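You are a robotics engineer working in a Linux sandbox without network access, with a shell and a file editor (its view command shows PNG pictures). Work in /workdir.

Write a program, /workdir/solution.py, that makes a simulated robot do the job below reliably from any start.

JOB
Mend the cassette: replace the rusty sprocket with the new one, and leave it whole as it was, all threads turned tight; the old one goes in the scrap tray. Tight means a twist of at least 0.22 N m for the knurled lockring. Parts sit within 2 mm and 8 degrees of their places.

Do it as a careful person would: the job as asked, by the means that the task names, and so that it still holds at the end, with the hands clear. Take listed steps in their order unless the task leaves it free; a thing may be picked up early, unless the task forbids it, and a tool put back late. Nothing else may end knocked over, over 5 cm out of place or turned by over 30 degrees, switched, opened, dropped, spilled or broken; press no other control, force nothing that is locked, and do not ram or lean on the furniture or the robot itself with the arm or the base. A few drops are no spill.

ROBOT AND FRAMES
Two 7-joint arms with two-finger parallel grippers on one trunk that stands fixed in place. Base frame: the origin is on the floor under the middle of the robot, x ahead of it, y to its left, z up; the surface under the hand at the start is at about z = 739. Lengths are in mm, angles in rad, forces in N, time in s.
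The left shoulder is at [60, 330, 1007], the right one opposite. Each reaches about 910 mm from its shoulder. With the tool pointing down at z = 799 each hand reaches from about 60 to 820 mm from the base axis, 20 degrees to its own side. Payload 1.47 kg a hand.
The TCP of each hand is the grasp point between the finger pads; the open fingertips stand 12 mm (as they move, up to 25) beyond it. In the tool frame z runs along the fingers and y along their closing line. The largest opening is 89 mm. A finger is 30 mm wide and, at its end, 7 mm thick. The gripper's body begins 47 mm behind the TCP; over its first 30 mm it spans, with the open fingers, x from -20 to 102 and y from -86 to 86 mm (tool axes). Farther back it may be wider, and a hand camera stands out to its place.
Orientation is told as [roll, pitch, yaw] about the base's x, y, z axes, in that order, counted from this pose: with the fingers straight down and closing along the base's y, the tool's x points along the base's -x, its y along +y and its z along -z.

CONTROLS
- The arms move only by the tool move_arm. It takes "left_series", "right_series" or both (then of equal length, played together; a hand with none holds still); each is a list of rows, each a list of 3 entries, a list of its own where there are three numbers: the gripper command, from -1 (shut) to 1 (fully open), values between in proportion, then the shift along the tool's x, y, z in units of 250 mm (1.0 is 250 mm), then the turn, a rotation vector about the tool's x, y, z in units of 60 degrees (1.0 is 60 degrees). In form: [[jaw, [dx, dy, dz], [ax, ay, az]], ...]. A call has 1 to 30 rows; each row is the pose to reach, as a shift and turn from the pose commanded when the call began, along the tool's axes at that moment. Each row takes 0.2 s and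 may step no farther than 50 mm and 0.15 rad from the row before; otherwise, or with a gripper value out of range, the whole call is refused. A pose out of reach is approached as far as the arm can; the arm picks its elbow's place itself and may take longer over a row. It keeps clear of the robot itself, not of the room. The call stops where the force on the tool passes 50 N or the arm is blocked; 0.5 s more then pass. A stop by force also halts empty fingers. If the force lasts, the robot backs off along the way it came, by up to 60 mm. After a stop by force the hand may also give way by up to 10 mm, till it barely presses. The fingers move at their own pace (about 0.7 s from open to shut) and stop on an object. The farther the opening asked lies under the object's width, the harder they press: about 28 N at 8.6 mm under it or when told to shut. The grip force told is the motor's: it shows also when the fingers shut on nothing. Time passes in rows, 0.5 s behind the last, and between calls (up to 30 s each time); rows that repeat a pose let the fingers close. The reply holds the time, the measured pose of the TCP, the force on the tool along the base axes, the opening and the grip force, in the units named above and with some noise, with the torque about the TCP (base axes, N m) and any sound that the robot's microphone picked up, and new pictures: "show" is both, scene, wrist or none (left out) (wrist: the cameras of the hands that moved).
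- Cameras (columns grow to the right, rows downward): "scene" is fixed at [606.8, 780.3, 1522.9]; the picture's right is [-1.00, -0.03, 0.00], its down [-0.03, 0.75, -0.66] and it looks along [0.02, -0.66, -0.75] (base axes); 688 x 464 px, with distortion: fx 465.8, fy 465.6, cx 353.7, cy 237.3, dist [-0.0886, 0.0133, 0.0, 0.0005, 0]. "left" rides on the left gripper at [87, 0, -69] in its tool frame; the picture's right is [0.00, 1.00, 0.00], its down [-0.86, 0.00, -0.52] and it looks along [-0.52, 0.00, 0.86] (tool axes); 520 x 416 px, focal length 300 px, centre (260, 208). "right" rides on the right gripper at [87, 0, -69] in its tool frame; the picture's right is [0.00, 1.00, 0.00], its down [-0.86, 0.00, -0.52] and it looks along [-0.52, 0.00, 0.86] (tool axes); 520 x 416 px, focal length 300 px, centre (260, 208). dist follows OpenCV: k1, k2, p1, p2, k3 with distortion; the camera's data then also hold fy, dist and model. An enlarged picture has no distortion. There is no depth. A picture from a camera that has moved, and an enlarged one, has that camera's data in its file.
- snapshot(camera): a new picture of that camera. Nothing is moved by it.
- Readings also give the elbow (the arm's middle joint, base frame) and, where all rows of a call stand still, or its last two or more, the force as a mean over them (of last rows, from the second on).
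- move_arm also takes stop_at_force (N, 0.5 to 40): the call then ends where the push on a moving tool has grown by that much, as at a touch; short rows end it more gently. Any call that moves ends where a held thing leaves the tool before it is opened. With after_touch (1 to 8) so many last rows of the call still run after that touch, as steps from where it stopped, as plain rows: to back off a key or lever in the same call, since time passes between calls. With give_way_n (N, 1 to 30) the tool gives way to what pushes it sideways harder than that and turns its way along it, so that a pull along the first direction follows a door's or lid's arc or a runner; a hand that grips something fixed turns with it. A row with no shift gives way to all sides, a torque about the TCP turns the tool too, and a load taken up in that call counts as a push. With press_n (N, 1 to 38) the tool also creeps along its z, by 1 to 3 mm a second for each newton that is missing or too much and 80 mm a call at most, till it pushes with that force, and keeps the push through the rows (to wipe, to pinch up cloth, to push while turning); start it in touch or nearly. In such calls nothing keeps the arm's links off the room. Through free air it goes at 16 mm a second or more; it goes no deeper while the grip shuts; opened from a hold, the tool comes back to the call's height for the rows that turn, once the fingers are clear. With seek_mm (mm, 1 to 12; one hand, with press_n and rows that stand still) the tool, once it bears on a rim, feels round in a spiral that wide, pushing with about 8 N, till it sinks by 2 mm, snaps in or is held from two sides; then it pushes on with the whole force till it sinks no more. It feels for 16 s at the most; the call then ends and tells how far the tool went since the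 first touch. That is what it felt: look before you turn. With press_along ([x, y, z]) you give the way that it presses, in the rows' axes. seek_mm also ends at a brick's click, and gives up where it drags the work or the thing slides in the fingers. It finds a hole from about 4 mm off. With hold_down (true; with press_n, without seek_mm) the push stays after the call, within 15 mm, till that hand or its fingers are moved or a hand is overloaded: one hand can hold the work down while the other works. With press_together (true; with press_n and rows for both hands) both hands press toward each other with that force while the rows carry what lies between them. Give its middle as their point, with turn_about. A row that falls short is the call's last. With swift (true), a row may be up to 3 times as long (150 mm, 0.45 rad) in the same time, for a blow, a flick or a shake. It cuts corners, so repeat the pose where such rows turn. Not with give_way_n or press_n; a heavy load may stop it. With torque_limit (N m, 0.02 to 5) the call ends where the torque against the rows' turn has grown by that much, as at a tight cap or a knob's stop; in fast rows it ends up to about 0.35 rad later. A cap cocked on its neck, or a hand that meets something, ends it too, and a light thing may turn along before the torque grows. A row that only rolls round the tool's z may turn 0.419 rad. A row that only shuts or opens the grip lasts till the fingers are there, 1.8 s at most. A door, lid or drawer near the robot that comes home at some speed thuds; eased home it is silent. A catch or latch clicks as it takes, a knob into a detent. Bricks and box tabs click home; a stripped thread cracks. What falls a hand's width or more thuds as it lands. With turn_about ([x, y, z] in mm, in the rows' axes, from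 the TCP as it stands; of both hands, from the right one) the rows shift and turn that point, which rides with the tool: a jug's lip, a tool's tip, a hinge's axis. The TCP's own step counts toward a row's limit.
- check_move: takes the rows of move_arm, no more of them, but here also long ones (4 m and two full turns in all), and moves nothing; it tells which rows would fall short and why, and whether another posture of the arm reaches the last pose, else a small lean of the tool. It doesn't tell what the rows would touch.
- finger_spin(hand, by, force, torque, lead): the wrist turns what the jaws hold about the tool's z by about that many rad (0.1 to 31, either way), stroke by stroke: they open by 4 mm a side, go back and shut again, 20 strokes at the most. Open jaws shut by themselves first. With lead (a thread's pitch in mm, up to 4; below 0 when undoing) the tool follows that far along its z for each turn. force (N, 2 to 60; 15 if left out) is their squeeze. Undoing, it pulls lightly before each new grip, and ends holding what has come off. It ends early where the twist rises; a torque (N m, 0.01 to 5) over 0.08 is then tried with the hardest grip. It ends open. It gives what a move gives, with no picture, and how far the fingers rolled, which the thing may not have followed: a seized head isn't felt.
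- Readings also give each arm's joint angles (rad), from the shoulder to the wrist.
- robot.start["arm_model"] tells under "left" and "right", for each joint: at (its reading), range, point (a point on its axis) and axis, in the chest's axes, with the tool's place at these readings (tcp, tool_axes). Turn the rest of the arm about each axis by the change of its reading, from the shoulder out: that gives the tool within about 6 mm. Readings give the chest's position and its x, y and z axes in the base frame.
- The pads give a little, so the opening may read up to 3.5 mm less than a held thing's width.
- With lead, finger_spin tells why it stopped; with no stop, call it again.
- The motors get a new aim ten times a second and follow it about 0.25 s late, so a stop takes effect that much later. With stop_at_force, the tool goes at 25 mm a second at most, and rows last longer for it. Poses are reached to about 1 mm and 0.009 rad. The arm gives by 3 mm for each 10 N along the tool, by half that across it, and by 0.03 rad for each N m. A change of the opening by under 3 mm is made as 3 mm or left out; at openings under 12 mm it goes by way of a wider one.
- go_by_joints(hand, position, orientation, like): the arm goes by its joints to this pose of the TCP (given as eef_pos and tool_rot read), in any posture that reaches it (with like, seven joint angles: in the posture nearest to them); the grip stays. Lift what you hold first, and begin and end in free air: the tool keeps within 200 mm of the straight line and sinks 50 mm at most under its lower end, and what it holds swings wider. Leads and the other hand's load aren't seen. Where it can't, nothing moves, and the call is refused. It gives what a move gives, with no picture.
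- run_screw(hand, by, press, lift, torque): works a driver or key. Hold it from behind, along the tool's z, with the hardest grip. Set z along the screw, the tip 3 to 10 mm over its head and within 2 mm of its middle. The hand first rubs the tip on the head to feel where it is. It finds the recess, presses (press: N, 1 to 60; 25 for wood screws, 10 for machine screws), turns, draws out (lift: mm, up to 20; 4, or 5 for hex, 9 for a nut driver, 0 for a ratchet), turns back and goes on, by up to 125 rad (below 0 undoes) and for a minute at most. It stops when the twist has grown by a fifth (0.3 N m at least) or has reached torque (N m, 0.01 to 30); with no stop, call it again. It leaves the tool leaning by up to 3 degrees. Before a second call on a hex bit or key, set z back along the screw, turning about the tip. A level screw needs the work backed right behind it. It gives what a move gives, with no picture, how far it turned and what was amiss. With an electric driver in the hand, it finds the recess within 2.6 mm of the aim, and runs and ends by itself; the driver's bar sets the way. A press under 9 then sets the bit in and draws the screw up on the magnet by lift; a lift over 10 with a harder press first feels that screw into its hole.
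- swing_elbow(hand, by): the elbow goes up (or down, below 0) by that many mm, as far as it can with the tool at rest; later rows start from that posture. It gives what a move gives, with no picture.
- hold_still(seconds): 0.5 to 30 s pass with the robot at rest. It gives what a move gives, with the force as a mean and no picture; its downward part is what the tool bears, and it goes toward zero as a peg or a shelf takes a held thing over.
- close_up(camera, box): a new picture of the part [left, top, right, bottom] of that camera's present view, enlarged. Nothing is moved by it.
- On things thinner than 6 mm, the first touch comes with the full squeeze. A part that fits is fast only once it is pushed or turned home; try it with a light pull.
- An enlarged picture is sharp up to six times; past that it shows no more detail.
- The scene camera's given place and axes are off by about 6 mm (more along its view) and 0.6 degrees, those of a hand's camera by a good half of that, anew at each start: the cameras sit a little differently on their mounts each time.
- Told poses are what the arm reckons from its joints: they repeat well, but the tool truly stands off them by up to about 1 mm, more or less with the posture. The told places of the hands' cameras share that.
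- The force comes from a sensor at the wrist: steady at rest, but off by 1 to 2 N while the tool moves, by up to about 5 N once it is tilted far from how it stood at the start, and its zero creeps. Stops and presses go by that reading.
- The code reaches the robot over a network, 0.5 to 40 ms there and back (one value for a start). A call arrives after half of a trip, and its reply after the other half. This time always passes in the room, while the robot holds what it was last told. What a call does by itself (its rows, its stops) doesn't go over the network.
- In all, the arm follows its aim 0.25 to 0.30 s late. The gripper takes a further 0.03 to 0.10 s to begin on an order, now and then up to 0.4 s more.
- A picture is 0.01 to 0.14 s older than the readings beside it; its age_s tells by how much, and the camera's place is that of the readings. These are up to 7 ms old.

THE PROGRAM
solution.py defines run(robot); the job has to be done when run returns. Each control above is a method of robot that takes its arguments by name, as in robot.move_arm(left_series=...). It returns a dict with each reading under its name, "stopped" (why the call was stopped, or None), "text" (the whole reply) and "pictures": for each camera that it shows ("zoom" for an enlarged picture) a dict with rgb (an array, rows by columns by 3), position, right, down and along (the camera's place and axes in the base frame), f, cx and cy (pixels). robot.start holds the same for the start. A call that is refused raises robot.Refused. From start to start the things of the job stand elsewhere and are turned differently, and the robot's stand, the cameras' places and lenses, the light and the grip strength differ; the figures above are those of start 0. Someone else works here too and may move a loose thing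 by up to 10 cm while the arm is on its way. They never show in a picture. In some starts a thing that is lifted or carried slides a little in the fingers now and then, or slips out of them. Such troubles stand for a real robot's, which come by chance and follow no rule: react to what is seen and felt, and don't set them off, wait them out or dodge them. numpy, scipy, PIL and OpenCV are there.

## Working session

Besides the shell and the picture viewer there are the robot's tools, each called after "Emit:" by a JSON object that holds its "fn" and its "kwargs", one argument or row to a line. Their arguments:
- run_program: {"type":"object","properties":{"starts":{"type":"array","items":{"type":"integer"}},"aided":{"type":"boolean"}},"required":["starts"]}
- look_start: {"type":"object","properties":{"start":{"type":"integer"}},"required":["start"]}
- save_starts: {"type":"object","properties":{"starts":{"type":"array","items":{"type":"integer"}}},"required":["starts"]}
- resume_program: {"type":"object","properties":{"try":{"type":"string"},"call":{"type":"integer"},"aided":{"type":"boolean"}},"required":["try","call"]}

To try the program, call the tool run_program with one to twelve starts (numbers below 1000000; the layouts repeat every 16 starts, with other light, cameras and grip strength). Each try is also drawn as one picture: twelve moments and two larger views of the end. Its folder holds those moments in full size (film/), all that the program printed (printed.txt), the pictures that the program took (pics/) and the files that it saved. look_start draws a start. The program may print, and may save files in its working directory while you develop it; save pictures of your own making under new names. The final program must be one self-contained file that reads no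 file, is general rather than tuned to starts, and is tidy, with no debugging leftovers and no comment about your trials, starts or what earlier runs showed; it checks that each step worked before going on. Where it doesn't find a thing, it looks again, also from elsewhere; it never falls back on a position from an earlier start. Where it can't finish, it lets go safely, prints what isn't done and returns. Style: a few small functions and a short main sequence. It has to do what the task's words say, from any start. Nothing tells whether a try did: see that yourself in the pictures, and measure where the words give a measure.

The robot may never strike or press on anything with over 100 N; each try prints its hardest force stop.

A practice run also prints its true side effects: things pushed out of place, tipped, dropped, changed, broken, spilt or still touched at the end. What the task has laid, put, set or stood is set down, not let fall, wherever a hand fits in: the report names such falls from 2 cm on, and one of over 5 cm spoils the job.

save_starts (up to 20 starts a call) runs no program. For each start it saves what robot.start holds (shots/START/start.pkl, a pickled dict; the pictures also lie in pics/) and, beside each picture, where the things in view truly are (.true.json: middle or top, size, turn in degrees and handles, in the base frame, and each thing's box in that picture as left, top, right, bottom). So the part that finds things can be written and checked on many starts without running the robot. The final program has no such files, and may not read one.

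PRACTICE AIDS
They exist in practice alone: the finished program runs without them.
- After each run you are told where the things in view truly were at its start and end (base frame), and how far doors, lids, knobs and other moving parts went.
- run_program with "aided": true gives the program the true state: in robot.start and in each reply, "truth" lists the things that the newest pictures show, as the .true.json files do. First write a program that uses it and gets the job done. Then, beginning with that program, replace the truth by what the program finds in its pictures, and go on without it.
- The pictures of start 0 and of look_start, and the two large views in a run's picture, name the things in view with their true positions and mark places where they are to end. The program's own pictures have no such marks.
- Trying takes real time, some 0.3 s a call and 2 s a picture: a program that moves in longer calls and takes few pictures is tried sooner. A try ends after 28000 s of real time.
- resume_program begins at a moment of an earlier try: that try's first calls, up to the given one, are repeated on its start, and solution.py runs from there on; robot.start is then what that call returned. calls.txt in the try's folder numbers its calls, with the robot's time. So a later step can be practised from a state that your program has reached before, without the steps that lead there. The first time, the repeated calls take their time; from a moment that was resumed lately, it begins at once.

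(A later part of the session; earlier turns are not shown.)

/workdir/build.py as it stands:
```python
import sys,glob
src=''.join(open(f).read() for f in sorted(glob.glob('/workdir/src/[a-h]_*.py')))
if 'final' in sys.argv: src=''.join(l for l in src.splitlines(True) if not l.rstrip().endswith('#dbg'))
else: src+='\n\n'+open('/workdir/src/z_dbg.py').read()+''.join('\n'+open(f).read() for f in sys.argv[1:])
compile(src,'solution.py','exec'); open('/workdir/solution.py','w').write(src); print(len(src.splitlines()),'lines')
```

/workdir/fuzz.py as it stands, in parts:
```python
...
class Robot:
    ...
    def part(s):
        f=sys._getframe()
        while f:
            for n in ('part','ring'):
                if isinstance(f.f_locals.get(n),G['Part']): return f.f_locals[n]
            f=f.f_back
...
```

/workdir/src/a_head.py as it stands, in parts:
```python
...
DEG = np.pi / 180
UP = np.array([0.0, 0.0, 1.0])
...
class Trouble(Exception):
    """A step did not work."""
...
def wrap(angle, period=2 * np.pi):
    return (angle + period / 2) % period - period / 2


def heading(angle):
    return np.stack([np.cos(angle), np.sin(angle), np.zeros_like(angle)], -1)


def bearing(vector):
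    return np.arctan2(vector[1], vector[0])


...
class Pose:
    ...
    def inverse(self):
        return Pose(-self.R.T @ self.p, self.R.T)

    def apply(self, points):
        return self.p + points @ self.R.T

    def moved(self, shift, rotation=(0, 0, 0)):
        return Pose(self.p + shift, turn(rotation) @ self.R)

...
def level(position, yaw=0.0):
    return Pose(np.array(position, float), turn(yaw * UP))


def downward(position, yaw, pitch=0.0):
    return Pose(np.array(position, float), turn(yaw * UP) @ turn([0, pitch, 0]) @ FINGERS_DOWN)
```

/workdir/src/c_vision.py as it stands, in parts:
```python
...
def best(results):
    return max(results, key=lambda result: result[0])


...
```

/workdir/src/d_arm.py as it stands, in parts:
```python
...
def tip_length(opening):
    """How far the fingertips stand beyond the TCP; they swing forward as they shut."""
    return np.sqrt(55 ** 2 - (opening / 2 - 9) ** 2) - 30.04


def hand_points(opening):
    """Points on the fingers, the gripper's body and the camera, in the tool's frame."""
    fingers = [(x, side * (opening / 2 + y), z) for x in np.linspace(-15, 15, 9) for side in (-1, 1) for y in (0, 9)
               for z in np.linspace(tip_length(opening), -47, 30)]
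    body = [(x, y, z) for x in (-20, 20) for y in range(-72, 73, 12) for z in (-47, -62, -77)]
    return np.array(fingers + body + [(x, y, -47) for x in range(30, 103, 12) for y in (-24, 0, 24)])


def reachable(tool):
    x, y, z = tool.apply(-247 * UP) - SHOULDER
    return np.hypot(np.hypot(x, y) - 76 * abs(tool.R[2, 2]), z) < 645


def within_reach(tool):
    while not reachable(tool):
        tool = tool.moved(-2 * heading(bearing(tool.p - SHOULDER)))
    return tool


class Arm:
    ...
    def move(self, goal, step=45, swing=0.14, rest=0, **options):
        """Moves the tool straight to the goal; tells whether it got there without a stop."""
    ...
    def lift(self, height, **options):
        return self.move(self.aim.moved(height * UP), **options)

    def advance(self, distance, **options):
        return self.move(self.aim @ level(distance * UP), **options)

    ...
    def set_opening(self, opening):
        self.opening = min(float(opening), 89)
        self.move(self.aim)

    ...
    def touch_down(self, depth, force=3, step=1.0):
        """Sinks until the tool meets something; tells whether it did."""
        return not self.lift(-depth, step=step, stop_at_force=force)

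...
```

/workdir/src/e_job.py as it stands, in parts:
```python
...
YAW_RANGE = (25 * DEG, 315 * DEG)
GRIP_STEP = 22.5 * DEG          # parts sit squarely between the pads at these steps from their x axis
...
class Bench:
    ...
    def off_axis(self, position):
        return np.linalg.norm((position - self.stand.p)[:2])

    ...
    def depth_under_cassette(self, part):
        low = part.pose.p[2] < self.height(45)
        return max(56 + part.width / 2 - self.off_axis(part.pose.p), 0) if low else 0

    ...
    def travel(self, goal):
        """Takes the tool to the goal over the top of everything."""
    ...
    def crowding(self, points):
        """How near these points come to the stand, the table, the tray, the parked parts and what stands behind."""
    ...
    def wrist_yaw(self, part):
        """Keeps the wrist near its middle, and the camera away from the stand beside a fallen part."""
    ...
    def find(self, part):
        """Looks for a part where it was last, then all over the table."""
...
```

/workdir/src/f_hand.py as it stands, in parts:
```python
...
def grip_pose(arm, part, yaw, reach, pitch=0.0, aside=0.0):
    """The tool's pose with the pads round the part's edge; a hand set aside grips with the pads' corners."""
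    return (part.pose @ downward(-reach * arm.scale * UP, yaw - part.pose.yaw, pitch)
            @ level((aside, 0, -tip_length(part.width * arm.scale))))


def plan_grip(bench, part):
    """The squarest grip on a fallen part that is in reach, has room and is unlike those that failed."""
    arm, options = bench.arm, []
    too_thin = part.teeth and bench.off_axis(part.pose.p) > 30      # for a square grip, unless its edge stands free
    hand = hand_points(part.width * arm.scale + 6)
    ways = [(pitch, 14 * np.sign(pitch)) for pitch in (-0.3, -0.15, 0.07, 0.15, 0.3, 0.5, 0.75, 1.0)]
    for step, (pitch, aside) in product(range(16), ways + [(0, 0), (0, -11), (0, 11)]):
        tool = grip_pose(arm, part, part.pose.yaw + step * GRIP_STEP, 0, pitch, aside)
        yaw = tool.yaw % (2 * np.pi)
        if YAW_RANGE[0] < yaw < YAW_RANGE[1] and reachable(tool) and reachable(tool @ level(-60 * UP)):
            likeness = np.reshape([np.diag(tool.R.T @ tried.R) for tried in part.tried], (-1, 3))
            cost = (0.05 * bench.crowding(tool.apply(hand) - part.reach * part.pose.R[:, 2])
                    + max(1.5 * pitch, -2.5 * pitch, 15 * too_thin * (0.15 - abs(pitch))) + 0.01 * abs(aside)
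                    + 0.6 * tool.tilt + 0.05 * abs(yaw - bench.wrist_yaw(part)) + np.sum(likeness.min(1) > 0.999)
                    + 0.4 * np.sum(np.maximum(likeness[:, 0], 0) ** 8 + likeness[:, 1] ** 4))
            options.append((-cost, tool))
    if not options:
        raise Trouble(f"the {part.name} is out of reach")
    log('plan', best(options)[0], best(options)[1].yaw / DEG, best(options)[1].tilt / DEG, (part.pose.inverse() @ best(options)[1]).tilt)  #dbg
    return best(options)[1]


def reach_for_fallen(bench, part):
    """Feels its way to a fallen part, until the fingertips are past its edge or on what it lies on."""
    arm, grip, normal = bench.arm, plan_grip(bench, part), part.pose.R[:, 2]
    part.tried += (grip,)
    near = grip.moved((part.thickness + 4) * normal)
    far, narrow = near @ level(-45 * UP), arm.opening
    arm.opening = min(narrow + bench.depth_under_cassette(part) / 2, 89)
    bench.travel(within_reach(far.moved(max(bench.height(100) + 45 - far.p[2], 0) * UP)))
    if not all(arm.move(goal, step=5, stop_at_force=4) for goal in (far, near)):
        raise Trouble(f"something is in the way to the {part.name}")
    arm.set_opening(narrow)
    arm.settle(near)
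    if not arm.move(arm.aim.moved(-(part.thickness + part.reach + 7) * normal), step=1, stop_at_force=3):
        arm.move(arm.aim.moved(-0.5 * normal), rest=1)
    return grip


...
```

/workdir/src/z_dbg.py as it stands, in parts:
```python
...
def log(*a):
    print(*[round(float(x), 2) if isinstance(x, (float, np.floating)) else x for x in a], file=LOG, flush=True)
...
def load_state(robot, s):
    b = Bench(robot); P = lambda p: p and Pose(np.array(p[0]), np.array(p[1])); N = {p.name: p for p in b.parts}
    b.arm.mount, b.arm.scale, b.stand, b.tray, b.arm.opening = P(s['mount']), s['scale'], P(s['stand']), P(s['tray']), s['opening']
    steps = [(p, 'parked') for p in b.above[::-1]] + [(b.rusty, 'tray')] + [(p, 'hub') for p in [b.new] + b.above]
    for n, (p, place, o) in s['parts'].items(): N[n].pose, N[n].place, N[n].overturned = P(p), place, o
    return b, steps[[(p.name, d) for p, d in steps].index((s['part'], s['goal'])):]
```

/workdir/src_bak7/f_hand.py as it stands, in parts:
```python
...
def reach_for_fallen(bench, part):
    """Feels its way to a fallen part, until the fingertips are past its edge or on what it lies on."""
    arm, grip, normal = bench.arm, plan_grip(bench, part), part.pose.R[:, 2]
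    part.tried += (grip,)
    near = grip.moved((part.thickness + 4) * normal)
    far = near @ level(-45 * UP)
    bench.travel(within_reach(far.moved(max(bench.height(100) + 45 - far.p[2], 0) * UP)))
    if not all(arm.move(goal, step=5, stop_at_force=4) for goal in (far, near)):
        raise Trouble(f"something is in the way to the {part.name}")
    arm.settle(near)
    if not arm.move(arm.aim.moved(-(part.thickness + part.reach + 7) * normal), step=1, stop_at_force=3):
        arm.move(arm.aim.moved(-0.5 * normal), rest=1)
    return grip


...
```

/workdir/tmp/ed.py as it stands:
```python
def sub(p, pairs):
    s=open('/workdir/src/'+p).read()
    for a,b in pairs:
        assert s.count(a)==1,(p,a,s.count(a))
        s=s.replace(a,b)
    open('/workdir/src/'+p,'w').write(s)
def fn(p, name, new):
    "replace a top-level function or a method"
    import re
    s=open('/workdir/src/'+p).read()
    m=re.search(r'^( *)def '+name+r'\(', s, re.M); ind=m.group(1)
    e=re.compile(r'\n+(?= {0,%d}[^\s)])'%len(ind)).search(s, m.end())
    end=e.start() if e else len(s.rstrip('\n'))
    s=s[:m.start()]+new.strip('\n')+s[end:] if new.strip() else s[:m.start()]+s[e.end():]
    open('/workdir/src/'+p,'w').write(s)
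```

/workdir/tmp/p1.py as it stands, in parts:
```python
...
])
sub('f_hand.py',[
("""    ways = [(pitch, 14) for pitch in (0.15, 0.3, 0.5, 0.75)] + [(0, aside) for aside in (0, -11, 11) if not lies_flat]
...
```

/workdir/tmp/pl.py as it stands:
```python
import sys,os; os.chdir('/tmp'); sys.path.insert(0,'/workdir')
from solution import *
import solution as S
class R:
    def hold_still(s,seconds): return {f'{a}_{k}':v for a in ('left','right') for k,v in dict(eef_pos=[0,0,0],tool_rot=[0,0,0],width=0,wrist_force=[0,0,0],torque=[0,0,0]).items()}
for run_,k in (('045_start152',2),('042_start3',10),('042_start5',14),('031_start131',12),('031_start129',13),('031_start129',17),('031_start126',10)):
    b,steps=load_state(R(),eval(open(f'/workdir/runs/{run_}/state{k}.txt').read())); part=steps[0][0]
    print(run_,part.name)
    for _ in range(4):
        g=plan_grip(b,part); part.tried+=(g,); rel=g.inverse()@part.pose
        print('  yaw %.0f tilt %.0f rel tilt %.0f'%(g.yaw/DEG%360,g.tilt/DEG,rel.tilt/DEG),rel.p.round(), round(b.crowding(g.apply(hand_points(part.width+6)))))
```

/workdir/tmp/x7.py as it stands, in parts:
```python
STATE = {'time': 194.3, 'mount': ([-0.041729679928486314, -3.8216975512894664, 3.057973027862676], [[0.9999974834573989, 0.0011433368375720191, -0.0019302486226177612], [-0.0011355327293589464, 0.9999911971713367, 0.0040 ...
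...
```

```bash
cd /workdir && awk '/^plan/{p=1} /^STATE/{p=0} p||/^sight/||/^STATE/' runs/047_start152/log.txt | cut -c1-200 | sed 's/\[ *[0-9.-]* *[0-9.-]* *[0-9.-]* *\] {/{/' | head -190
```

```text
STATE 1 12 tooth sprocket astray -> parked t=285.0
sight 12 tooth sprocket 0.74 [757.68 114.19 746.85] [-1.32  0.19 -1.45] 3.71 0.22 -0.03 True [0.74 0.63]
plan -6.71 161.21 8.59 0.15
      t=302.0 [760.5 113.1 873. ] yaw=161.3 w=70.8 [-0.4 -0.4  0.2] Tz=0.01 [ 0.4  1.  -0.1]  
      t=304.8 [760.7 113.4 821.3] yaw=161.3 w=70.8 [-0.6  0.  -0.2] Tz=0.01 {'stop_at_force': 4} 
      t=307.3 [767.  112.4 777.6] yaw=161.3 w=70.8 [-0.6 -0.2  0.1] Tz=0.01 {'stop_at_force': 4} 
      t=308.7 [766.6 107.2 779.7] yaw=161.4 w=55.5 [ 0.3 -5.8  1.5] Tz=0.17 [ 0.4  1.1 -0.1]  
      t=309.9 [766.6 107.2 779.7] yaw=161.4 w=55.5 [ 0.4 -5.9  1.4] Tz=0.17 [ 0.4  1.1 -0.1]  
      t=310.8 [767.9 108.1 779. ] yaw=161.4 w=56.0 [ 1.  -7.5  2.6] Tz=0.23 [ 0.4  1.1 -0.1]  
      t=311.8 [768.1 108.2 778.8] yaw=161.0 w=56.4 [ 2.1 -9.2  3.3] Tz=0.28 [ 0.4  1.1 -0.1]  
      t=312.8 [768.  108.5 778.7] yaw=161.2 w=56.4 [  5.6 -12.2   2.7] Tz=0.45 [ 0.4  1.1 -0.1]  
      t=313.8 [768.  107.6 778.8] yaw=161.3 w=55.2 [ 0.1 -2.3  0.7] Tz=0.07 {'stop_at_force': 3} stopped in row 3 : F
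      t=314.8 [768.1 107.7 778.8] yaw=161.3 w=55.2 [ 0.3 -2.9  0.7] Tz=0.09 [ 0.4  1.1 -0.1]  
depth [-0.33  3.15  7.41]
MISHAP 12 tooth sprocket the fingers do not get round the 12 tooth sprocket
STATE 2 12 tooth sprocket astray -> parked t=314.8
sight 12 tooth sprocket 0.84 [757.67 114.36 746.89] [-0.01  0.17  0.04] -176.27 0.19 -0.02 True [0.74 0.84]
plan -7.34 -176.27 8.59 0.15
      t=339.1 [761.  115.2 872. ] yaw=-176.6 w=70.8 [-0.7 -0.5  0.2] Tz=0.01 [0.4 1.  0.3]  
      t=341.9 [761.1 114.6 821.3] yaw=-176.6 w=70.8 [-0.5 -0.5  0. ] Tz=0.01 {'stop_at_force': 4} 
      t=344.2 [768.3 114.4 776.4] yaw=-176.6 w=70.8 [-1.  -0.1  0. ] Tz=-0.01 {'stop_at_force': 4} 
      t=345.2 [769.4 117.3 777.6] yaw=-176.2 w=55.5 [1. 2. 1.] Tz=-0.08 [0.4 1.1 0.3]  
      t=346.4 [769.4 117.3 777.6] yaw=-176.2 w=55.5 [0.7 2.2 1. ] Tz=-0.09 [0.4 1.1 0.3]  
      t=347.4 [768.9 117.4 777.6] yaw=-176.4 w=55.5 [2.  4.2 0.6] Tz=-0.15 [0.4 1.1 0.3]  
      t=348.4 [769.2 116.9 777.6] yaw=-176.5 w=56.0 [2.3 4.7 1.9] Tz=-0.18 [0.4 1.1 0.3]  
      t=349.4 [769.  116.9 777.6] yaw=-176.6 w=56.0 [4.9 5.5 1.2] Tz=-0.26 [0.4 1.1 0.3]  
      t=350.4 [768.9 117.1 777.3] yaw=-176.4 w=56.0 [5.3 6.5 0.9] Tz=-0.29 [0.4 1.1 0.3]  
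      t=351.3 [769.1 117.  777.6] yaw=-176.0 w=56.0 [8.8 7.4 0.9] Tz=-0.39 [0.4 1.1 0.3]  
      t=352.3 [768.9 116.9 777.3] yaw=-176.3 w=56.4 [6.8 8.8 2. ] Tz=-0.37 [0.4 1.1 0.3]  
      t=354.6 [769.5 116.2 773.9] yaw=-176.5 w=54.8 [-0.4 -0.5  0. ] Tz=0.02 {'stop_at_force': 3} stopped in row 9 : F
      t=355.6 [769.5 116.2 773.6] yaw=-176.4 w=54.8 [-0.4 -0.4  0. ] Tz=0.01 [0.4 1.1 0.3]  
depth [-1.47 -1.06  2.17]
      t=357.1 [772.7 121.5 775.9] yaw=-176.1 w=0.0 [6.  4.8 1.2] Tz=-0.1 [0.4 1.1 0.3]  
MISHAP 12 tooth sprocket the 12 tooth sprocket is not squarely in the fingers
STATE 3 12 tooth sprocket astray -> parked t=357.1
sight 12 tooth sprocket 0.82 [755.85 133.2  746.8 ] [-1.82 18.84 -0.09] -175.26 0.2 -0.06 True [0.71 0.82]
sight 12 tooth sprocket 0.83 [756.09 132.66 747.21] [ 0.24 -0.54  0.41] -175.3 0.2 -0.03 True [0.74 0.83]
plan -7.15 -175.3 4.01 0.07
      t=397.4 [759.5 135.2 872. ] yaw=-175.2 w=71.6 [-0.7  0.2  0.1] Tz=0.0 [0.3 1.1 0.3]  
      t=400.1 [765.  133.4 821.2] yaw=-175.2 w=71.6 [-0.2 -0.2  0.3] Tz=0.0 {'stop_at_force': 4} 
      t=402.7 [767.7 133.7 776.6] yaw=-175.2 w=71.6 [-0.4 -0.2  0.4] Tz=0.0 {'stop_at_force': 4} 
      t=403.7 [767.4 134.1 775.8] yaw=-175.2 w=54.8 [-0.2 -0.1  0.4] Tz=0.0 [0.3 1.2 0.3]  
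      t=404.9 [767.5 134.1 775.9] yaw=-175.2 w=54.8 [-0.2 -0.2  0.4] Tz=0.0 [0.3 1.2 0.3]  
      t=405.8 [768.6 133.6 776.8] yaw=-175.2 w=54.8 [-0.6  0.  -0.2] Tz=0.0 [0.3 1.3 0.3]  
      t=408.2 [768.6 133.7 771.1] yaw=-175.2 w=54.5 [-0.3  0.1  0.8] Tz=-0.01 {'stop_at_force': 3} stopped in row 9 : F
      t=409.2 [768.6 133.7 771.1] yaw=-175.2 w=54.8 [-0.3 -0.1  0.6] Tz=0.0 [0.3 1.3 0.3]  
depth [-0.18 -0.01  0.26]
      t=410.6 [769.6 128.2 774.4] yaw=-175.1 w=0.0 [11.9 -9.4  1. ] Tz=0.22 [0.3 1.3 0.3]  
MISHAP 12 tooth sprocket the 12 tooth sprocket is not squarely in the fingers
STATE 4 12 tooth sprocket astray -> parked t=410.6
sight 12 tooth sprocket 0.83 [752.61 139.91 746.99] [-3.48  7.25 -0.22] -170.89 0.12 -0.01 True [0.75 0.83]
plan -7.14 -148.39 4.01 0.07
      t=438.6 [759.8 144.9 872.1] yaw=-148.2 w=72.0 [-0.5  0.1 -0.1] Tz=0.0 [0.3 1.1 0.8]  
      t=441.4 [761.6 143.9 820.7] yaw=-148.2 w=72.0 [-0.1 -0.2  0.1] Tz=0.0 {'stop_at_force': 4} 
      t=443.9 [763.9 145.9 775.7] yaw=-148.2 w=72.0 [-0.2  0.   0.1] Tz=0.0 {'stop_at_force': 4} 
      t=444.9 [764.2 147.8 775.6] yaw=-148.3 w=55.2 [0.6 2.5 0.4] Tz=-0.08 [0.3 1.2 0.8]  
      t=446.1 [764.2 147.7 775.6] yaw=-148.3 w=55.2 [0.6 2.3 0.3] Tz=-0.08 [0.3 1.2 0.8]  
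      t=447.1 [764.  147.8 775.5] yaw=-148.3 w=55.2 [1.4 3.4 0. ] Tz=-0.12 [0.3 1.2 0.8]  
      t=448.0 [763.6 147.9 775.7] yaw=-148.3 w=55.2 [ 1.4  4.2 -0.9] Tz=-0.15 [0.3 1.2 0.8]  
      t=449.0 [763.5 147.7 776.1] yaw=-148.9 w=55.2 [ 3.9  5.  -1.5] Tz=-0.21 [0.3 1.2 0.8]  
      t=449.9 [763.5 147.8 776.1] yaw=-148.6 w=55.2 [ 4.9  5.5 -1.7] Tz=-0.25 [0.3 1.2 0.8]  
      t=450.9 [763.5 147.9 775.9] yaw=-148.3 w=55.2 [ 4.7  7.  -1.3] Tz=-0.29 [0.3 1.2 0.8]  
      t=451.9 [763.6 147.8 775.8] yaw=-148.3 w=55.5 [ 3.   8.2 -1.8] Tz=-0.3 [0.3 1.2 0.8]  
      t=453.2 [764.1 147.9 775.7] yaw=-148.4 w=55.2 [0.3 1.3 0.3] Tz=-0.05 {'stop_at_force': 3} stopped in row 4 : F
      t=454.2 [764.1 147.9 775.7] yaw=-148.4 w=55.2 [0.8 1.1 0.5] Tz=-0.06 [0.3 1.2 0.8]  
depth [-1.17 -1.33  5.08]
MISHAP 12 tooth sprocket the fingers do not get round the 12 tooth sprocket
STATE 5 12 tooth sprocket astray -> parked t=454.2
sight 12 tooth sprocket 0.82 [752.96 139.87 747.18] [ 0.34 -0.04  0.19] -170.94 0.18 -0.07 True [0.73 0.82]
plan -8.57 -148.44 8.59 0.15
      t=482.0 [756.2 142.5 871.5] yaw=-148.6 w=72.0 [-0.6 -0.1  0.1] Tz=0.0 [0.4 1.  0.8]  
      t=484.8 [756.4 141.9 820.9] yaw=-148.6 w=72.0 [-0.3  0.   0.1] Tz=0.0 {'stop_at_force': 4} 
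      t=487.4 [761.7 145.5 776.1] yaw=-148.6 w=72.0 [-0.2  0.2  0.1] Tz=-0.02 {'stop_at_force': 4} 
      t=488.3 [762.9 149.3 778.4] yaw=-148.6 w=55.5 [-0.4  4.3  1.4] Tz=-0.14 [0.4 1.1 0.8]  
      t=489.5 [762.9 149.2 778.4] yaw=-148.6 w=55.5 [-0.2  4.2  1.6] Tz=-0.14 [0.4 1.1 0.8]  
      t=490.6 [763.4 149.2 777.6] yaw=-148.3 w=56.0 [2.5 7.1 2.6] Tz=-0.26 [0.4 1.1 0.8]  
      t=491.6 [763.1 148.9 777.6] yaw=-148.5 w=56.4 [ 1.3 10.   2.8] Tz=-0.35 [0.4 1.1 0.8]  
      t=492.6 [763.2 148.7 777.5] yaw=-148.6 w=56.4 [ 2.2 11.4  2.9] Tz=-0.4 [0.4 1.1 0.8]  
      t=493.6 [763.1 148.7 777.4] yaw=-148.5 w=56.8 [ 3.7 13.4  2.8] Tz=-0.47 [0.4 1.1 0.8]  
MISHAP 12 tooth sprocket the hand does not get to where it has to be
STATE 6 12 tooth sprocket astray -> parked t=493.6
sight 12 tooth sprocket 0.82 [752.78 139.19 747.02] [-0.17 -0.68 -0.16] -171.06 0.07 -0.06 True [0.73 0.82]
plan -9.99 -148.56 4.01 0.07
      t=521.9 [756.2 145.3 871.7] yaw=-148.7 w=72.0 [-0.3  0.1  0.4] Tz=0.0 [0.3 1.1 0.8]  
      t=524.9 [760.2 144.2 821. ] yaw=-148.7 w=72.0 [-0.5 -0.1  0.2] Tz=-0.01 {'stop_at_force': 4} 
      t=527.4 [763.  146.2 776.2] yaw=-148.7 w=72.0 [-0.3 -0.5  0.2] Tz=0.0 {'stop_at_force': 4} 
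      t=528.4 [763.1 147.2 775.7] yaw=-148.8 w=55.2 [0.3 2.2 0.4] Tz=-0.08 [0.3 1.2 0.8]  
      t=529.6 [763.1 147.2 775.7] yaw=-148.8 w=55.2 [0.  2.2 0.3] Tz=-0.08 [0.3 1.2 0.8]  
      t=530.5 [763.6 146.8 775.6] yaw=-148.8 w=55.5 [0.  3.2 0.8] Tz=-0.1 [0.3 1.2 0.8]  
      t=531.5 [763.8 147.  775.7] yaw=-148.5 w=55.5 [ 0.2  4.5 -0.1] Tz=-0.14 [0.3 1.2 0.8]  
      t=532.5 [763.3 147.2 775.9] yaw=-148.5 w=55.5 [ 1.3  5.  -1.4] Tz=-0.18 [0.3 1.2 0.8]  
      t=533.4 [763.4 147.  775.9] yaw=-148.5 w=55.5 [ 1.1  6.3 -1.5] Tz=-0.21 [0.3 1.2 0.8]  
      t=534.4 [763.4 146.9 775.8] yaw=-148.5 w=55.5 [ 1.5  7.3 -1.2] Tz=-0.25 [0.3 1.2 0.8]  
      t=535.4 [763.4 146.9 775.8] yaw=-148.5 w=55.5 [ 1.5  7.3 -1.4] Tz=-0.25 [0.3 1.2 0.8]  
      t=536.9 [764.  146.9 775.6] yaw=-148.7 w=55.2 [0.1 1.4 0.2] Tz=-0.06 {'stop_at_force': 3} stopped in row 5 : F
      t=537.9 [764.  147.  775.6] yaw=-148.6 w=55.2 [0.  1.3 0.4] Tz=-0.06 [0.3 1.2 0.8]  
depth [-0.86 -1.24  4.95]
MISHAP 12 tooth sprocket the fingers do not get round the 12 tooth sprocket
STATE 7 12 tooth sprocket astray -> parked t=537.9
sight 12 tooth sprocket 0.82 [752.52 138.97 746.77] [-0.26 -0.21 -0.25] -171.07 0.09 -0.07 True [0.73 0.82]
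plan -11.72 -148.57 8.59 0.15
      t=565.6 [756.  141.3 872.3] yaw=-148.5 w=72.0 [-0.7 -0.2 -0.3] Tz=-0.01 [0.4 1.  0.8]  
      t=568.4 [756.  141.4 821. ] yaw=-148.5 w=72.0 [-0.3 -0.3  0. ] Tz=0.01 {'stop_at_force': 4} 
      t=571.0 [761.9 144.7 776.5] yaw=-148.6 w=72.0 [-0.1  0.2  1.1] Tz=-0.02 {'stop_at_force': 4} 
      t=572.0 [762.9 148.6 777.2] yaw=-148.7 w=55.5 [0.2 4.4 1.6] Tz=-0.14 [0.3 1.1 0.8]  
      t=573.1 [762.9 148.6 777.2] yaw=-148.7 w=55.5 [0.1 4.  1.5] Tz=-0.13 [0.3 1.1 0.8]  
      t=574.1 [762.5 148.5 777.2] yaw=-148.7 w=56.0 [2.5 7.6 1.3] Tz=-0.27 [0.3 1.1 0.8]  
      t=575.1 [762.6 148.5 777.1] yaw=-148.4 w=56.4 [ 2.5 10.1  1.6] Tz=-0.35 [0.4 1.1 0.8]  
      t=576.0 [762.5 148.2 777. ] yaw=-148.6 w=56.4 [ 3.8 12.2  1.4] Tz=-0.43 [0.3 1.1 0.8]  
MISHAP 12 tooth sprocket the hand does not get to where it has to be
STATE 8 12 tooth sprocket astray -> parked t=576.0
sight 12 tooth sprocket 0.82 [752.24 138.26 746.95] [-0.29 -0.71  0.18] -171.22 0.08 -0.07 True [0.73 0.82]
plan -12.64 -171.22 4.01 0.07
      t=602.8 [761.7 139.9 871.8] yaw=-171.0 w=72.0 [-0.4  0.  -0.2] Tz=-0.01 [0.3 1.1 0.4]  
      t=605.6 [761.7 139.7 820.8] yaw=-171.5 w=72.0 [-0.7 -0.4  0. ] Tz=0.0 {'stop_at_force': 4} 
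      t=608.2 [764.7 139.6 776.2] yaw=-171.5 w=72.0 [-0.2  0.1  0.2] Tz=0.0 {'stop_at_force': 4} 
      t=609.1 [764.8 139.6 776.4] yaw=-171.5 w=54.8 [-0.2  0.   0.2] Tz=0.0 [0.3 1.2 0.4]  
      t=610.3 [764.8 139.6 776.4] yaw=-171.5 w=54.8 [-0.3  0.1  0.3] Tz=0.0 [0.3 1.2 0.4]  
      t=611.3 [764.  140.9 776.2] yaw=-171.0 w=54.8 [-0.5 -0.1 -0.1] Tz=0.0 [0.3 1.2 0.4]  
      t=612.2 [764.9 139.6 776. ] yaw=-171.0 w=54.8 [-0.4  0.3  0.2] Tz=-0.01 [0.3 1.2 0.4]  
      t=613.2 [764.  140.6 776.2] yaw=-171.5 w=54.8 [-0.2 -0.3  0.1] Tz=0.0 [0.3 1.2 0.4]  
      t=615.5 [764.1 140.7 771.1] yaw=-171.5 w=55.2 [-0.4  0.3  1. ] Tz=0.01 {'stop_at_force': 3} stopped in row 9 : F
      t=616.5 [764.3 140.5 771.2] yaw=-171.4 w=55.2 [ 0.1 -0.2  1.8] Tz=0.01 [0.3 1.2 0.4]  
depth [ 0.11 -0.37  0.62]
      t=618.1 [766.6 136.8 775. ] yaw=-171.2 w=0.0 [12.7 -6.8  1.1] Tz=0.19 [0.3 1.2 0.4]  
MISHAP 12 tooth sprocket the 12 tooth sprocket is not squarely in the fingers
STATE 9 12 tooth sprocket astray -> parked t=618.1
sight 12 tooth sprocket 0.82 [752.82 128.48 747.05] [ 0.58 -9.78  0.1 ] -168.82 0.09 -0.02 True [0.73 0.82]
plan -11.4 -168.82 8.59 0.15
      t=645.6 [756.5 128.9 871.6] yaw=-169.2 w=74.0 [-0.1 -0.1  0. ] Tz=0.0 [0.3 0.9 0.5]  
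      t=648.4 [756.5 129.9 821.1] yaw=-169.2 w=74.0 [-0.2 -0.2  0.1] Tz=0.0 {'stop_at_force': 4} 
      t=651.0 [762.9 131.3 776.8] yaw=-169.1 w=74.0 [-0.3 -0.2  0.5] Tz=0.0 {'stop_at_force': 4} 
      t=651.9 [764.4 131.4 777.6] yaw=-169.2 w=55.2 [0.6 1.  1.1] Tz=-0.05 [0.3 1.1 0.5]  
      t=653.1 [764.3 131.4 777.6] yaw=-169.3 w=55.2 [1.4 1.4 1.5] Tz=-0.07 [0.3 1.1 0.5]  
      t=654.1 [764.  131.7 777.5] yaw=-169.0 w=55.2 [3.9 2.2 1.3] Tz=-0.15 [0.3 1.1 0.5]  
      t=655.0 [764.1 131.7 777.7] yaw=-168.8 w=55.2 [6.1 2.4 1.2] Tz=-0.23 [0.3 1.1 0.5]  
      t=656.0 [763.6 131.9 777.7] yaw=-168.8 w=54.8 [8.4 2.7 0.4] Tz=-0.29 [0.3 1.1 0.5]  
      t=657.0 [763.7 131.8 777.3] yaw=-168.7 w=55.5 [6.  4.5 1.9] Tz=-0.27 [0.3 1.1 0.5]  
      t=657.9 [763.6 131.8 777.3] yaw=-168.7 w=55.5 [7.2 5.1 1.1] Tz=-0.31 [0.3 1.1 0.5]  
      t=658.9 [763.5 131.5 777.3] yaw=-169.0 w=55.5 [7.2 5.8 1.2] Tz=-0.33 [0.3 1.1 0.5]  
      t=660.5 [763.8 131.6 776.1] yaw=-169.2 w=55.2 [1.2 1.2 1.3] Tz=-0.07 {'stop_at_force': 3} stopped in row 5 : F
      t=661.5 [763.8 131.7 776.1] yaw=-169.2 w=55.2 [1.2 1.3 0.9] Tz=-0.07 [0.3 1.1 0.5]  
depth [-0.95 -1.03  4.51]
MISHAP 12 tooth sprocket the fingers do not get round the 12 tooth sprocket
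STATE 10 12 tooth sprocket astray -> parked t=661.5
sight 12 tooth sprocket 0.81 [752.47 128.67 746.91] [-0.35  0.19 -0.14] -168.88 0.07 -0.01 True [0.73 0.81]
plan -12.61 -168.88 4.01 0.07
      t=686.5 [757.  132.  873.2] yaw=-168.5 w=74.0 [-0.1 -0.2 -0.1] Tz=-0.01 [0.3 1.1 0.5]  
      t=689.3 [760.8 130.4 821. ] yaw=-168.5 w=74.0 [-0.6 -0.1  0.2] Tz=0.0 {'stop_at_force': 4} 
      t=691.9 [764.7 131.4 776.6] yaw=-168.5 w=74.0 [-0.4 -0.2  0.1] Tz=0.0 {'stop_at_force': 4} 
      t=692.8 [764.7 131.4 776.5] yaw=-168.5 w=54.8 [-0.3 -0.5 -0.1] Tz=0.0 [0.3 1.2 0.5]  
      t=694.0 [764.7 131.4 776.5] yaw=-168.5 w=54.8 [-0.5 -0.3 -0.1] Tz=0.0 [0.3 1.2 0.5]  
      t=696.1 [764.9 131.3 771. ] yaw=-168.5 w=54.8 [-0.5 -0.2  0.9] Tz=0.0 {'stop_at_force': 3} stopped in row 8 : F
      t=697.1 [765.  131.3 771.1] yaw=-168.5 w=54.8 [-0.7 -0.2  0.5] Tz=0.0 [0.3 1.2 0.5]  
depth [-0.42 -0.17  0.56]
      t=698.5 [766.7 133.7 774.8] yaw=-168.5 w=0.0 [0.9 3.3 4.3] Tz=-0.06 [0.3 1.2 0.5]  
MISHAP 12 tooth sprocket the 12 tooth sprocket is not squarely in the fingers
STATE 11 12 tooth sprocket astray -> parked t=698.5
sight 12 tooth sprocket 0.84 [752.47 117.5  746.75] [  0.   -11.16  -0.15] -168.82 0.2 -0.05 True [0.74 0.84]
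plan -12.46 168.68 4.01 0.07
      t=726.2 [756.1 118.  873.1] yaw=168.5 w=73.6 [-0.5  0.1  0.1] Tz=0.0 [0.3 1.1 0.1]  
      t=729.0 [761.8 115.9 821.7] yaw=168.6 w=73.6 [-0.4 -0.5  0.6] Tz=0.01 {'stop_at_force': 4} 
      t=731.5 [764.7 114.9 776.3] yaw=168.6 w=73.6 [-0.2 -0.2 -0.1] Tz=0.0 {'stop_at_force': 4} 
      t=732.5 [764.8 114.9 776.4] yaw=168.6 w=54.8 [-0.2 -0.1  0.2] Tz=0.0 [0.3 1.2 0.1]  
      t=733.7 [764.8 114.9 776.4] yaw=168.6 w=54.8 [-0.3 -0.1  0.2] Tz=0.0 [0.3 1.2 0.1]  
      t=736.1 [765.  115.3 771.1] yaw=168.6 w=54.8 [-1.  -0.3  1.2] Tz=0.0 {'stop_at_force': 3} stopped in row 9 : F
      t=737.0 [765.1 115.2 771.1] yaw=168.5 w=54.8 [-0.8 -0.4  0.6] Tz=0.0 [0.3 1.2 0.1]  
depth [-0.51 -0.03  0.72]
      t=738.6 [765.2 115.2 772.4] yaw=168.5 w=49.2 [-1.7  0.3  3.3] Tz=-0.01 [0.3 1.2 0.1]  
grasped 12 tooth sprocket 51.17 [-14.77   0.23  24.64] [-1.7  0.3  3.3]
      t=739.7 [764.5 115.2 774.9] yaw=168.5 w=49.2 [-0.5  0.2  0.1] Tz=0.0 [0.3 1.2 0.1]  
      t=740.7 [765.2 123.7 775.6] yaw=176.7 w=48.8 [ 1.2 -0.2 -0.1] Tz=0.0 {'stop_at_force': 8} 
      t=742.1 [765.1 132.9 774.4] yaw=-176.1 w=0.0 [0.4 0.  0.1] Tz=0.0 {'stop_at_force': 8} stopped in row 2 : the held thing left the tool
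MISHAP 12 tooth sprocket the part slipped out of the fingers
STATE 12 12 tooth sprocket astray -> parked t=742.1
sight 12 tooth sprocket 0.73 [751.83 136.71 746.97] [-0.4   4.95  7.07] -11.51 0.15 -0.02 True [0.73 0.69]
plan -12.34 -161.51 4.01 0.07
      t=768.1 [759.2 140.4 873.4] yaw=-161.4 w=72.8 [-0.6  0.   0.3] Tz=0.0 [0.3 1.1 0.6]  
      t=771.0 [761.2 139.6 821.6] yaw=-161.4 w=72.8 [-0.4  0.   0.4] Tz=0.0 {'stop_at_force': 4} 
      t=773.4 [764.3 140.8 776.9] yaw=-161.4 w=72.8 [-0.6  0.1  0.2] Tz=0.0 {'stop_at_force': 4} 
      t=774.6 [764.3 140.8 777. ] yaw=-161.4 w=54.8 [-0.7  0.3  0.1] Tz=-0.01 [0.3 1.2 0.6]  
      t=775.7 [764.4 140.8 777. ] yaw=-161.4 w=54.8 [-0.7  0.2  0.2] Tz=-0.01 [0.3 1.2 0.6]  
      t=776.7 [764.4 140.8 777. ] yaw=-161.4 w=54.8 [-0.7  0.3  0.2] Tz=-0.01 [0.3 1.2 0.6]  
      t=777.7 [763.1 140.5 775.6] yaw=-161.4 w=54.8 [0.1 0.2 0.2] Tz=-0.02 [0.3 1.2 0.6]  
      t=780.0 [763.  140.2 771.1] yaw=-161.4 w=54.8 [-0.7  0.4  0.9] Tz=-0.01 {'stop_at_force': 3} stopped in row 9 : F
      t=780.9 [763.  140.1 771.2] yaw=-161.4 w=54.8 [-0.4  0.2  0.5] Tz=-0.01 [0.3 1.2 0.6]  
depth [0.71 0.33 0.6 ]
      t=782.5 [764.8 143.3 773.4] yaw=-161.5 w=0.0 [ 0.9 -0.1  1.4] Tz=0.0 [0.3 1.2 0.6]  stopped in row 1 : the held thing left the tool
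MISHAP 12 tooth sprocket the part slipped out of the fingers
STATE 13 12 tooth sprocket astray -> parked t=782.5
```

```bash
cd /workdir && echo "STATE = $(cat runs/043_start152/state1.txt)" > tmp/x8.py && cat >> tmp/x8.py <<'E'
def run(robot):
    b, steps = load_state(robot, STATE); part = steps[0][0]; arm = b.arm
    for radius, direction, pitch, dist in ((21, 70, 0.33, 20), (21, 60, 0.33, 20), (10, 120, 0.33, 20), (21, 60, 0.4, 40), (21, 130, 0.4, 30), (0, 130, 0.4, 30), (0, 40, 0.4, 30), (0, 200, 0.4, 30)):
        arm.opening = 89
        b.find(part)
        out = bearing(part.pose.p - b.stand.p)
        spot = part.pose.p + radius * arm.scale * heading(out)
        tool = downward(spot, (out / 2 + np.pi), pitch) @ level((15, 0, -tip_length(0)))
        log('DRAG', radius, direction, dist * heading(direction * DEG), reachable(tool), b.crowding(tool.moved(6 * UP).apply(hand_points(0))))
        arm.opening = 0.1
        try:
            b.travel(within_reach((tool @ level(-55 * UP)).moved(50 * UP)))
            arm.move(tool @ level(-55 * UP), step=5, stop_at_force=4)
            arm.move(tool @ level(-8 * UP), step=5, stop_at_force=4)
            arm.touch_down(15)
            arm.move(arm.aim.moved(dist * heading(direction * DEG)), step=3, press_n=3)
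            arm.lift(6)
        except Trouble as t:
            log('T', t)
        arm.advance(-50)
        arm.lift(40)
    b.find(part)
    raise SystemExit('harness')
E
python3 build.py tmp/x8.py
```

```text
1344 lines
```

Emit:
{"fn": "resume_program", "kwargs": {
  "try": "043_start152",
  "call": 153,
  "aided": true
}}

```text
start 152: the program crashed; ended at 547 s after 99 calls; force stops 0; side effects: none; picture: runs/048_start152/film.png
truly, at the start (base frame, mm): riveted sprocket cluster middle [709.0, 121.0, 798.0], turned -78.0 degrees; sixteen tooth sprocket middle [709.0, 121.0, 806.0], turned -78.0 degrees; new sprocket middle [604.0, 437.0, 750.0], turned -28.0 degrees; thirteen tooth sprocket middle [709.0, 121.0, 816.0], turned -78.0 degrees; twelve tooth sprocket middle [709.0, 121.0, 820.0], turned -78.0 degrees; knurled lockring middle [709.0, 121.0, 824.0], turned -125.0 degrees; rusty sprocket middle [709.0, 121.0, 811.0], turned -78.0 degrees; scrap top [754.0, -95.0, 735.0], turned -49.0 degrees; sprocket board middle [664.0, 362.0, 742.0], turned -78.0 degrees
truly, at the end (base frame, mm): 
harness
```

```bash
cd /workdir && grep -E "^(sight|DRAG|T )|press_n|force': 3|stopped" runs/048_start152/log.txt | cut -c1-220
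```

```text
sight 12 tooth sprocket 0.74 [757.74 114.28 746.95] [-1.26  0.28 -1.35] 3.7 0.16 -0.05 True [0.74 0.63]
DRAG 21 70 [ 6.84 18.79  0.  ] True 14.08
      t=309.9 [781.8 112.6 768.1] yaw=176.5 w=0.0 [-0.4 -0.5  0.9] Tz=0.04 [0.5 1.1 0.2] {'stop_at_force': 3} 
      t=311.9 [789.4 131.2 763.3] yaw=176.5 w=0.0 [-1.6 -0.4  1.8] Tz=0.03 [0.4 1.1 0.1] {'press_n': 3} 
sight 12 tooth sprocket 0.62 [783.29 123.14 740.22] [25.55  8.86 -6.74] -4.21 24.78 0.01 True [0.62 0.48]
sight 12 tooth sprocket 0.81 [783.33 122.73 739.93] [ 0.04 -0.41 -0.28] 175.91 24.64 0.01 True [0.69 0.81]
DRAG 21 60 [10.   17.32  0.  ] True 41.43
      t=352.2 [809.2 124.  762.1] yaw=-179.1 w=0.0 [-0.2 -0.8  2.9] Tz=0.04 [0.4 1.2 0.3] {'stop_at_force': 3} 
      t=354.2 [819.5 141.4 758.4] yaw=-179.1 w=0.0 [-1.3  0.   1. ] Tz=0.01 [0.4 1.2 0.2] {'press_n': 3} 
sight 12 tooth sprocket 0.82 [783.77 124.4  739.92] [ 0.43  1.67 -0.01] 174.34 25.01 0.01 True [0.7  0.82]
DRAG 10 120 [-10.    17.32   0.  ] True 29.72
      t=383.8 [796.5 125.1 763.6] yaw=-178.6 w=0.0 [-1.  -0.4  0.3] Tz=0.01 [0.4 1.1 0.3] {'stop_at_force': 3} stopped in row 16 : F
      t=385.8 [787.3 142.  763.4] yaw=-178.3 w=0.0 [-0.2 -1.9  3.4] Tz=0.14 [0.4 1.1 0.3] {'press_n': 3} 
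sight 12 tooth sprocket 0.82 [783.37 135.33 739.72] [-0.39 10.93 -0.2 ] 174.72 23.89 0.0 True [0.7  0.82]
DRAG 21 60 [20.   34.64  0.  ] True 33.66
      t=413.5 [806.  139.6 767. ] yaw=-174.7 w=0.0 [ 0.1 -0.9  1.1] Tz=0.07 [0.4 1.1 0.4] {'stop_at_force': 3} stopped in row 11 : F
      t=416.9 [829.  174.6 759.8] yaw=-174.7 w=0.0 [-0.8 -0.5  0.1] Tz=0.02 [0.3 1.2 0.3] {'press_n': 3} 
sight 12 tooth sprocket 0.82 [783.33 135.18 739.68] [-0.04 -0.15 -0.03] 174.91 23.36 0.01 True [0.69 0.82]
DRAG 21 130 [-19.28  22.98   0.  ] True 33.61
      t=445.1 [804.1 139.2 769. ] yaw=-174.5 w=0.0 [-0.7 -0.3  0.8] Tz=0.0 [0.4 1.1 0.4] {'stop_at_force': 3} stopped in row 10 : F
      t=447.7 [786.  162.1 766.2] yaw=-174.4 w=0.0 [-0.8 -0.7  0.1] Tz=0.03 [0.4 1.  0.4] {'press_n': 3} 
sight 12 tooth sprocket 0.74 [790.12 135.9  729.66] [  6.79   0.72 -10.03] 2.89 0.4 -0.08 True [0.74 0.62]
sight 12 tooth sprocket 0.88 [790.07 135.99 729.46] [-0.06  0.09 -0.2 ] -177.11 0.62 -0.08 True [0.75 0.88]
DRAG 0 130 [-19.28  22.98   0.  ] True 19.9
      t=482.6 [791.5 136.2 769.5] yaw=-174.6 w=0.0 [-0.6 -0.1  0.8] Tz=0.0 [0.4 1.  0.4] {'stop_at_force': 4} stopped in row 10 : F
      t=483.7 [790.5 136.  769.5] yaw=-174.6 w=0.0 [-1.  -0.4  1.3] Tz=0.02 [0.4 1.  0.4] {'stop_at_force': 3} stopped in row 3 : F
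      t=486.4 [776.6 158.7 769.2] yaw=-174.6 w=0.0 [ 7.7 -3.3  2.8] Tz=0.26 [0.4 0.9 0.4] {'press_n': 3} 
sight 12 tooth sprocket 0.88 [790.06 135.91 729.54] [-0.01 -0.09  0.08] -177.1 0.6 -0.08 True [0.74 0.88]
DRAG 0 40 [22.98 19.28  0.  ] True 19.89
      t=509.6 [791.8 135.9 769.5] yaw=-175.0 w=0.0 [-0.9 -0.4  1. ] Tz=0.02 [0.4 1.  0.4] {'stop_at_force': 4} stopped in row 10 : F
      t=510.9 [790.6 136.2 769.3] yaw=-175.0 w=0.0 [-0.9 -0.5  1.2] Tz=0.02 [0.4 1.  0.4] {'stop_at_force': 3} stopped in row 4 : F
      t=513.4 [814.8 154.7 767.4] yaw=-174.9 w=0.0 [-1.4 -0.4  0.7] Tz=0.02 [0.4 1.1 0.4] {'press_n': 3} 
sight 12 tooth sprocket 0.89 [790.11 135.93 729.69] [0.05 0.03 0.15] -177.11 0.69 -0.08 True [0.75 0.89]
DRAG 0 200 [-28.19 -10.26   0.  ] True 19.94
      t=538.8 [791.7 135.4 769.4] yaw=-174.8 w=0.0 [-0.9  0.   0.8] Tz=-0.01 [0.4 1.  0.4] {'stop_at_force': 4} stopped in row 10 : F
      t=540.0 [790.7 135.4 769.2] yaw=-174.9 w=0.0 [-1.1 -0.4  0.8] Tz=0.01 [0.4 1.  0.4] {'stop_at_force': 3} stopped in row 3 : F
      t=542.6 [777.1 131.3 769.1] yaw=-174.4 w=0.0 [18.8  2.1  8.1] Tz=0.13 [0.4 1.  0.4] {'press_n': 3} 
sight 12 tooth sprocket 0.88 [790.03 135.95 729.59] [-0.07  0.02 -0.1 ] -177.09 0.2 -0.04 True [0.75 0.88]
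```

```bash
cd /workdir && python3 - <<'E'
import sys; sys.path.insert(0,'tmp')
from ed import *
fn('f_hand.py','plan_grip','''
def plan_grip(bench, part):
    """The squarest grip on a fallen part that is in reach, has room and is unlike those that failed."""
    arm, options = bench.arm, []
    too_thin = part.teeth and bench.off_axis(part.pose.p) > 30      # for a square grip, unless its edge stands free
    hand = hand_points(part.width * arm.scale + 6)
    ways = [(pitch, 14 * np.sign(pitch)) for pitch in (-0.3, -0.15, 0.15, 0.3, 0.5, 0.75, 1.0)]
    ways += [] if too_thin else [(0, 0), (0, -11), (0, 11)]
    for step, (pitch, aside) in product(np.arange(48) / 3, ways):
        tool = grip_pose(arm, part, part.pose.yaw + step * GRIP_STEP, 0, pitch, aside)
        yaw = tool.yaw % (2 * np.pi)
        if YAW_RANGE[0] < yaw < YAW_RANGE[1] and reachable(tool) and reachable(tool @ level(-60 * UP)):
            likeness = np.reshape([np.diag(tool.R.T @ tried.R) for tried in part.tried], (-1, 3))
            cost = (0.05 * bench.crowding(tool.apply(hand) - part.reach * part.pose.R[:, 2])
                    + max(1.5 * pitch, -2.5 * pitch) + 0.01 * abs(aside) + 0.7 * (step % 1 > 0)
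                    + 0.6 * tool.tilt + 0.05 * abs(yaw - bench.wrist_yaw(part)) + np.sum(likeness.min(1) > 0.999)
                    + 0.4 * np.sum(np.maximum(likeness[:, 0], 0) ** 8 + likeness[:, 1] ** 4))
            options.append((-cost, tool))
    if not options:
        raise Trouble(f"the {part.name} is out of reach")
    log('plan', best(options)[0], best(options)[1].yaw / DEG, best(options)[1].tilt / DEG, (part.pose.inverse() @ best(options)[1]).tilt)  #dbg
    return best(options)[1]
''')
sub('f_hand.py',[
('''    far, narrow = near @ level(-45 * UP), arm.opening
    arm.opening = min(narrow + bench.depth_under_cassette(part) / 2, 89)
''','''    far = near @ level(-45 * UP)
'''),
('''    arm.set_opening(narrow)
''',''),
('''    part.tried += (grip,)
''','''    part.tried += (grip,)
    part.pose @= level((0, 0, 0), wrap((part.pose.inverse() @ grip).yaw, GRIP_STEP))       # as the pads will turn it
'''),
])
E
python3 build.py; time python3 tmp/pl.py | head -10; ./mkres 043_start152 1 1
```

```text
1319 lines
045_start152 12 tooth sprocket
  yaw 169 tilt 9 rel tilt 9 [-14.   0.  23.] 67
  yaw 176 tilt 9 rel tilt 9 [-14.   0.  23.] 70
  yaw 161 tilt 9 rel tilt 9 [-14.   0.  23.] 91
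  yaw 184 tilt 9 rel tilt 9 [-14.   0.  23.] 95
042_start3 rusty sprocket
  yaw 92 tilt 21 rel tilt 43 [-14.  -0.  21.] 61
  yaw 99 tilt 11 rel tilt 29 [-14.   0.  21.] 80
  yaw 85 tilt 20 rel tilt 43 [-14.  -0.  21.] 78
  yaw 99 tilt 23 rel tilt 43 [-14.   0.  21.] 79
1326 lines
real	0m3.607s
user	0m2.890s
sys	0m0.163s
```

Emit:
{"fn": "resume_program", "kwargs": {
  "try": "043_start152",
  "call": 153,
  "aided": true
}}

```text
start 152: the program crashed; ended at 848 s after 231 calls; force stops 0; side effects: none; picture: runs/049_start152/film.png
truly, at the start (base frame, mm): riveted sprocket cluster middle [709.0, 121.0, 798.0], turned -78.0 degrees; sixteen tooth sprocket middle [709.0, 121.0, 806.0], turned -78.0 degrees; new sprocket middle [604.0, 437.0, 750.0], turned -28.0 degrees; thirteen tooth sprocket middle [709.0, 121.0, 816.0], turned -78.0 degrees; twelve tooth sprocket middle [709.0, 121.0, 820.0], turned -78.0 degrees; knurled lockring middle [709.0, 121.0, 824.0], turned -125.0 degrees; rusty sprocket middle [709.0, 121.0, 811.0], turned -78.0 degrees; scrap top [754.0, -95.0, 735.0], turned -49.0 degrees; sprocket board middle [664.0, 362.0, 742.0], turned -78.0 degrees
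truly, at the end (base frame, mm): riveted sprocket cluster middle [708.0, 130.0, 798.0], turned -71.0 degrees; sixteen tooth sprocket middle [708.0, 130.0, 806.0], turned -72.0 degrees; thirteen tooth sprocket middle [708.0, 130.0, 815.0], turned -72.0 degrees; spacer ring middle [708.0, 130.0, 818.0], turned -70.0 degrees; twelve tooth sprocket middle [550.0, 96.0, 741.0], turned -134.0 degrees; knurled lockring middle [549.0, 92.0, 736.0], turned -135.0 degrees; rusty sprocket middle [708.0, 130.0, 811.0], turned -72.0 degrees; scrap top [754.0, -95.0, 735.0], turned -49.0 degrees; cassette stand middle [708.0, 130.0, 777.0], turned -72.0 degrees; scrap tray middle [754.0, -95.0, 745.0], turned -49.0 degrees; sprocket board middle [664.0, 362.0, 742.0], turned -78.0 degrees; cassette leaflet middle [995.0, 149.0, 864.0], turned -84.0 degrees
Mishap with the 12 tooth sprocket: the 12 tooth sprocket is not squarely in the fingers.
Mishap with the 12 tooth sprocket: something is in the way to the 12 tooth sprocket.
Mishap with the 12 tooth sprocket: something is in the way to the 12 tooth sprocket.
Mishap with the 12 tooth sprocket: something is in the way to the 12 tooth sprocket.
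Mishap with the 12 tooth sprocket: the 12 tooth sprocket is not squarely in the fingers.
Mishap with the 12 tooth sprocket: something is in the way to the 12 tooth sprocket.
Mishap with the 12 tooth sprocket: something is in the way to the 12 tooth sprocket.
Mishap with the 12 tooth sprocket: something is in the way to the 12 tooth sprocket.
Mishap with the 12 tooth sprocket: something is in the way to the 12 tooth sprocket.
Mishap with the 12 tooth sprocket: something is in the way to the 12 tooth sprocket.
Mishap with the 12 tooth sprocket: something is in the way to the 12 tooth sprocket.
Mishap with the 12 tooth sprocket: the part slipped out of the fingers.
12 tooth sprocket parked True
harness
```

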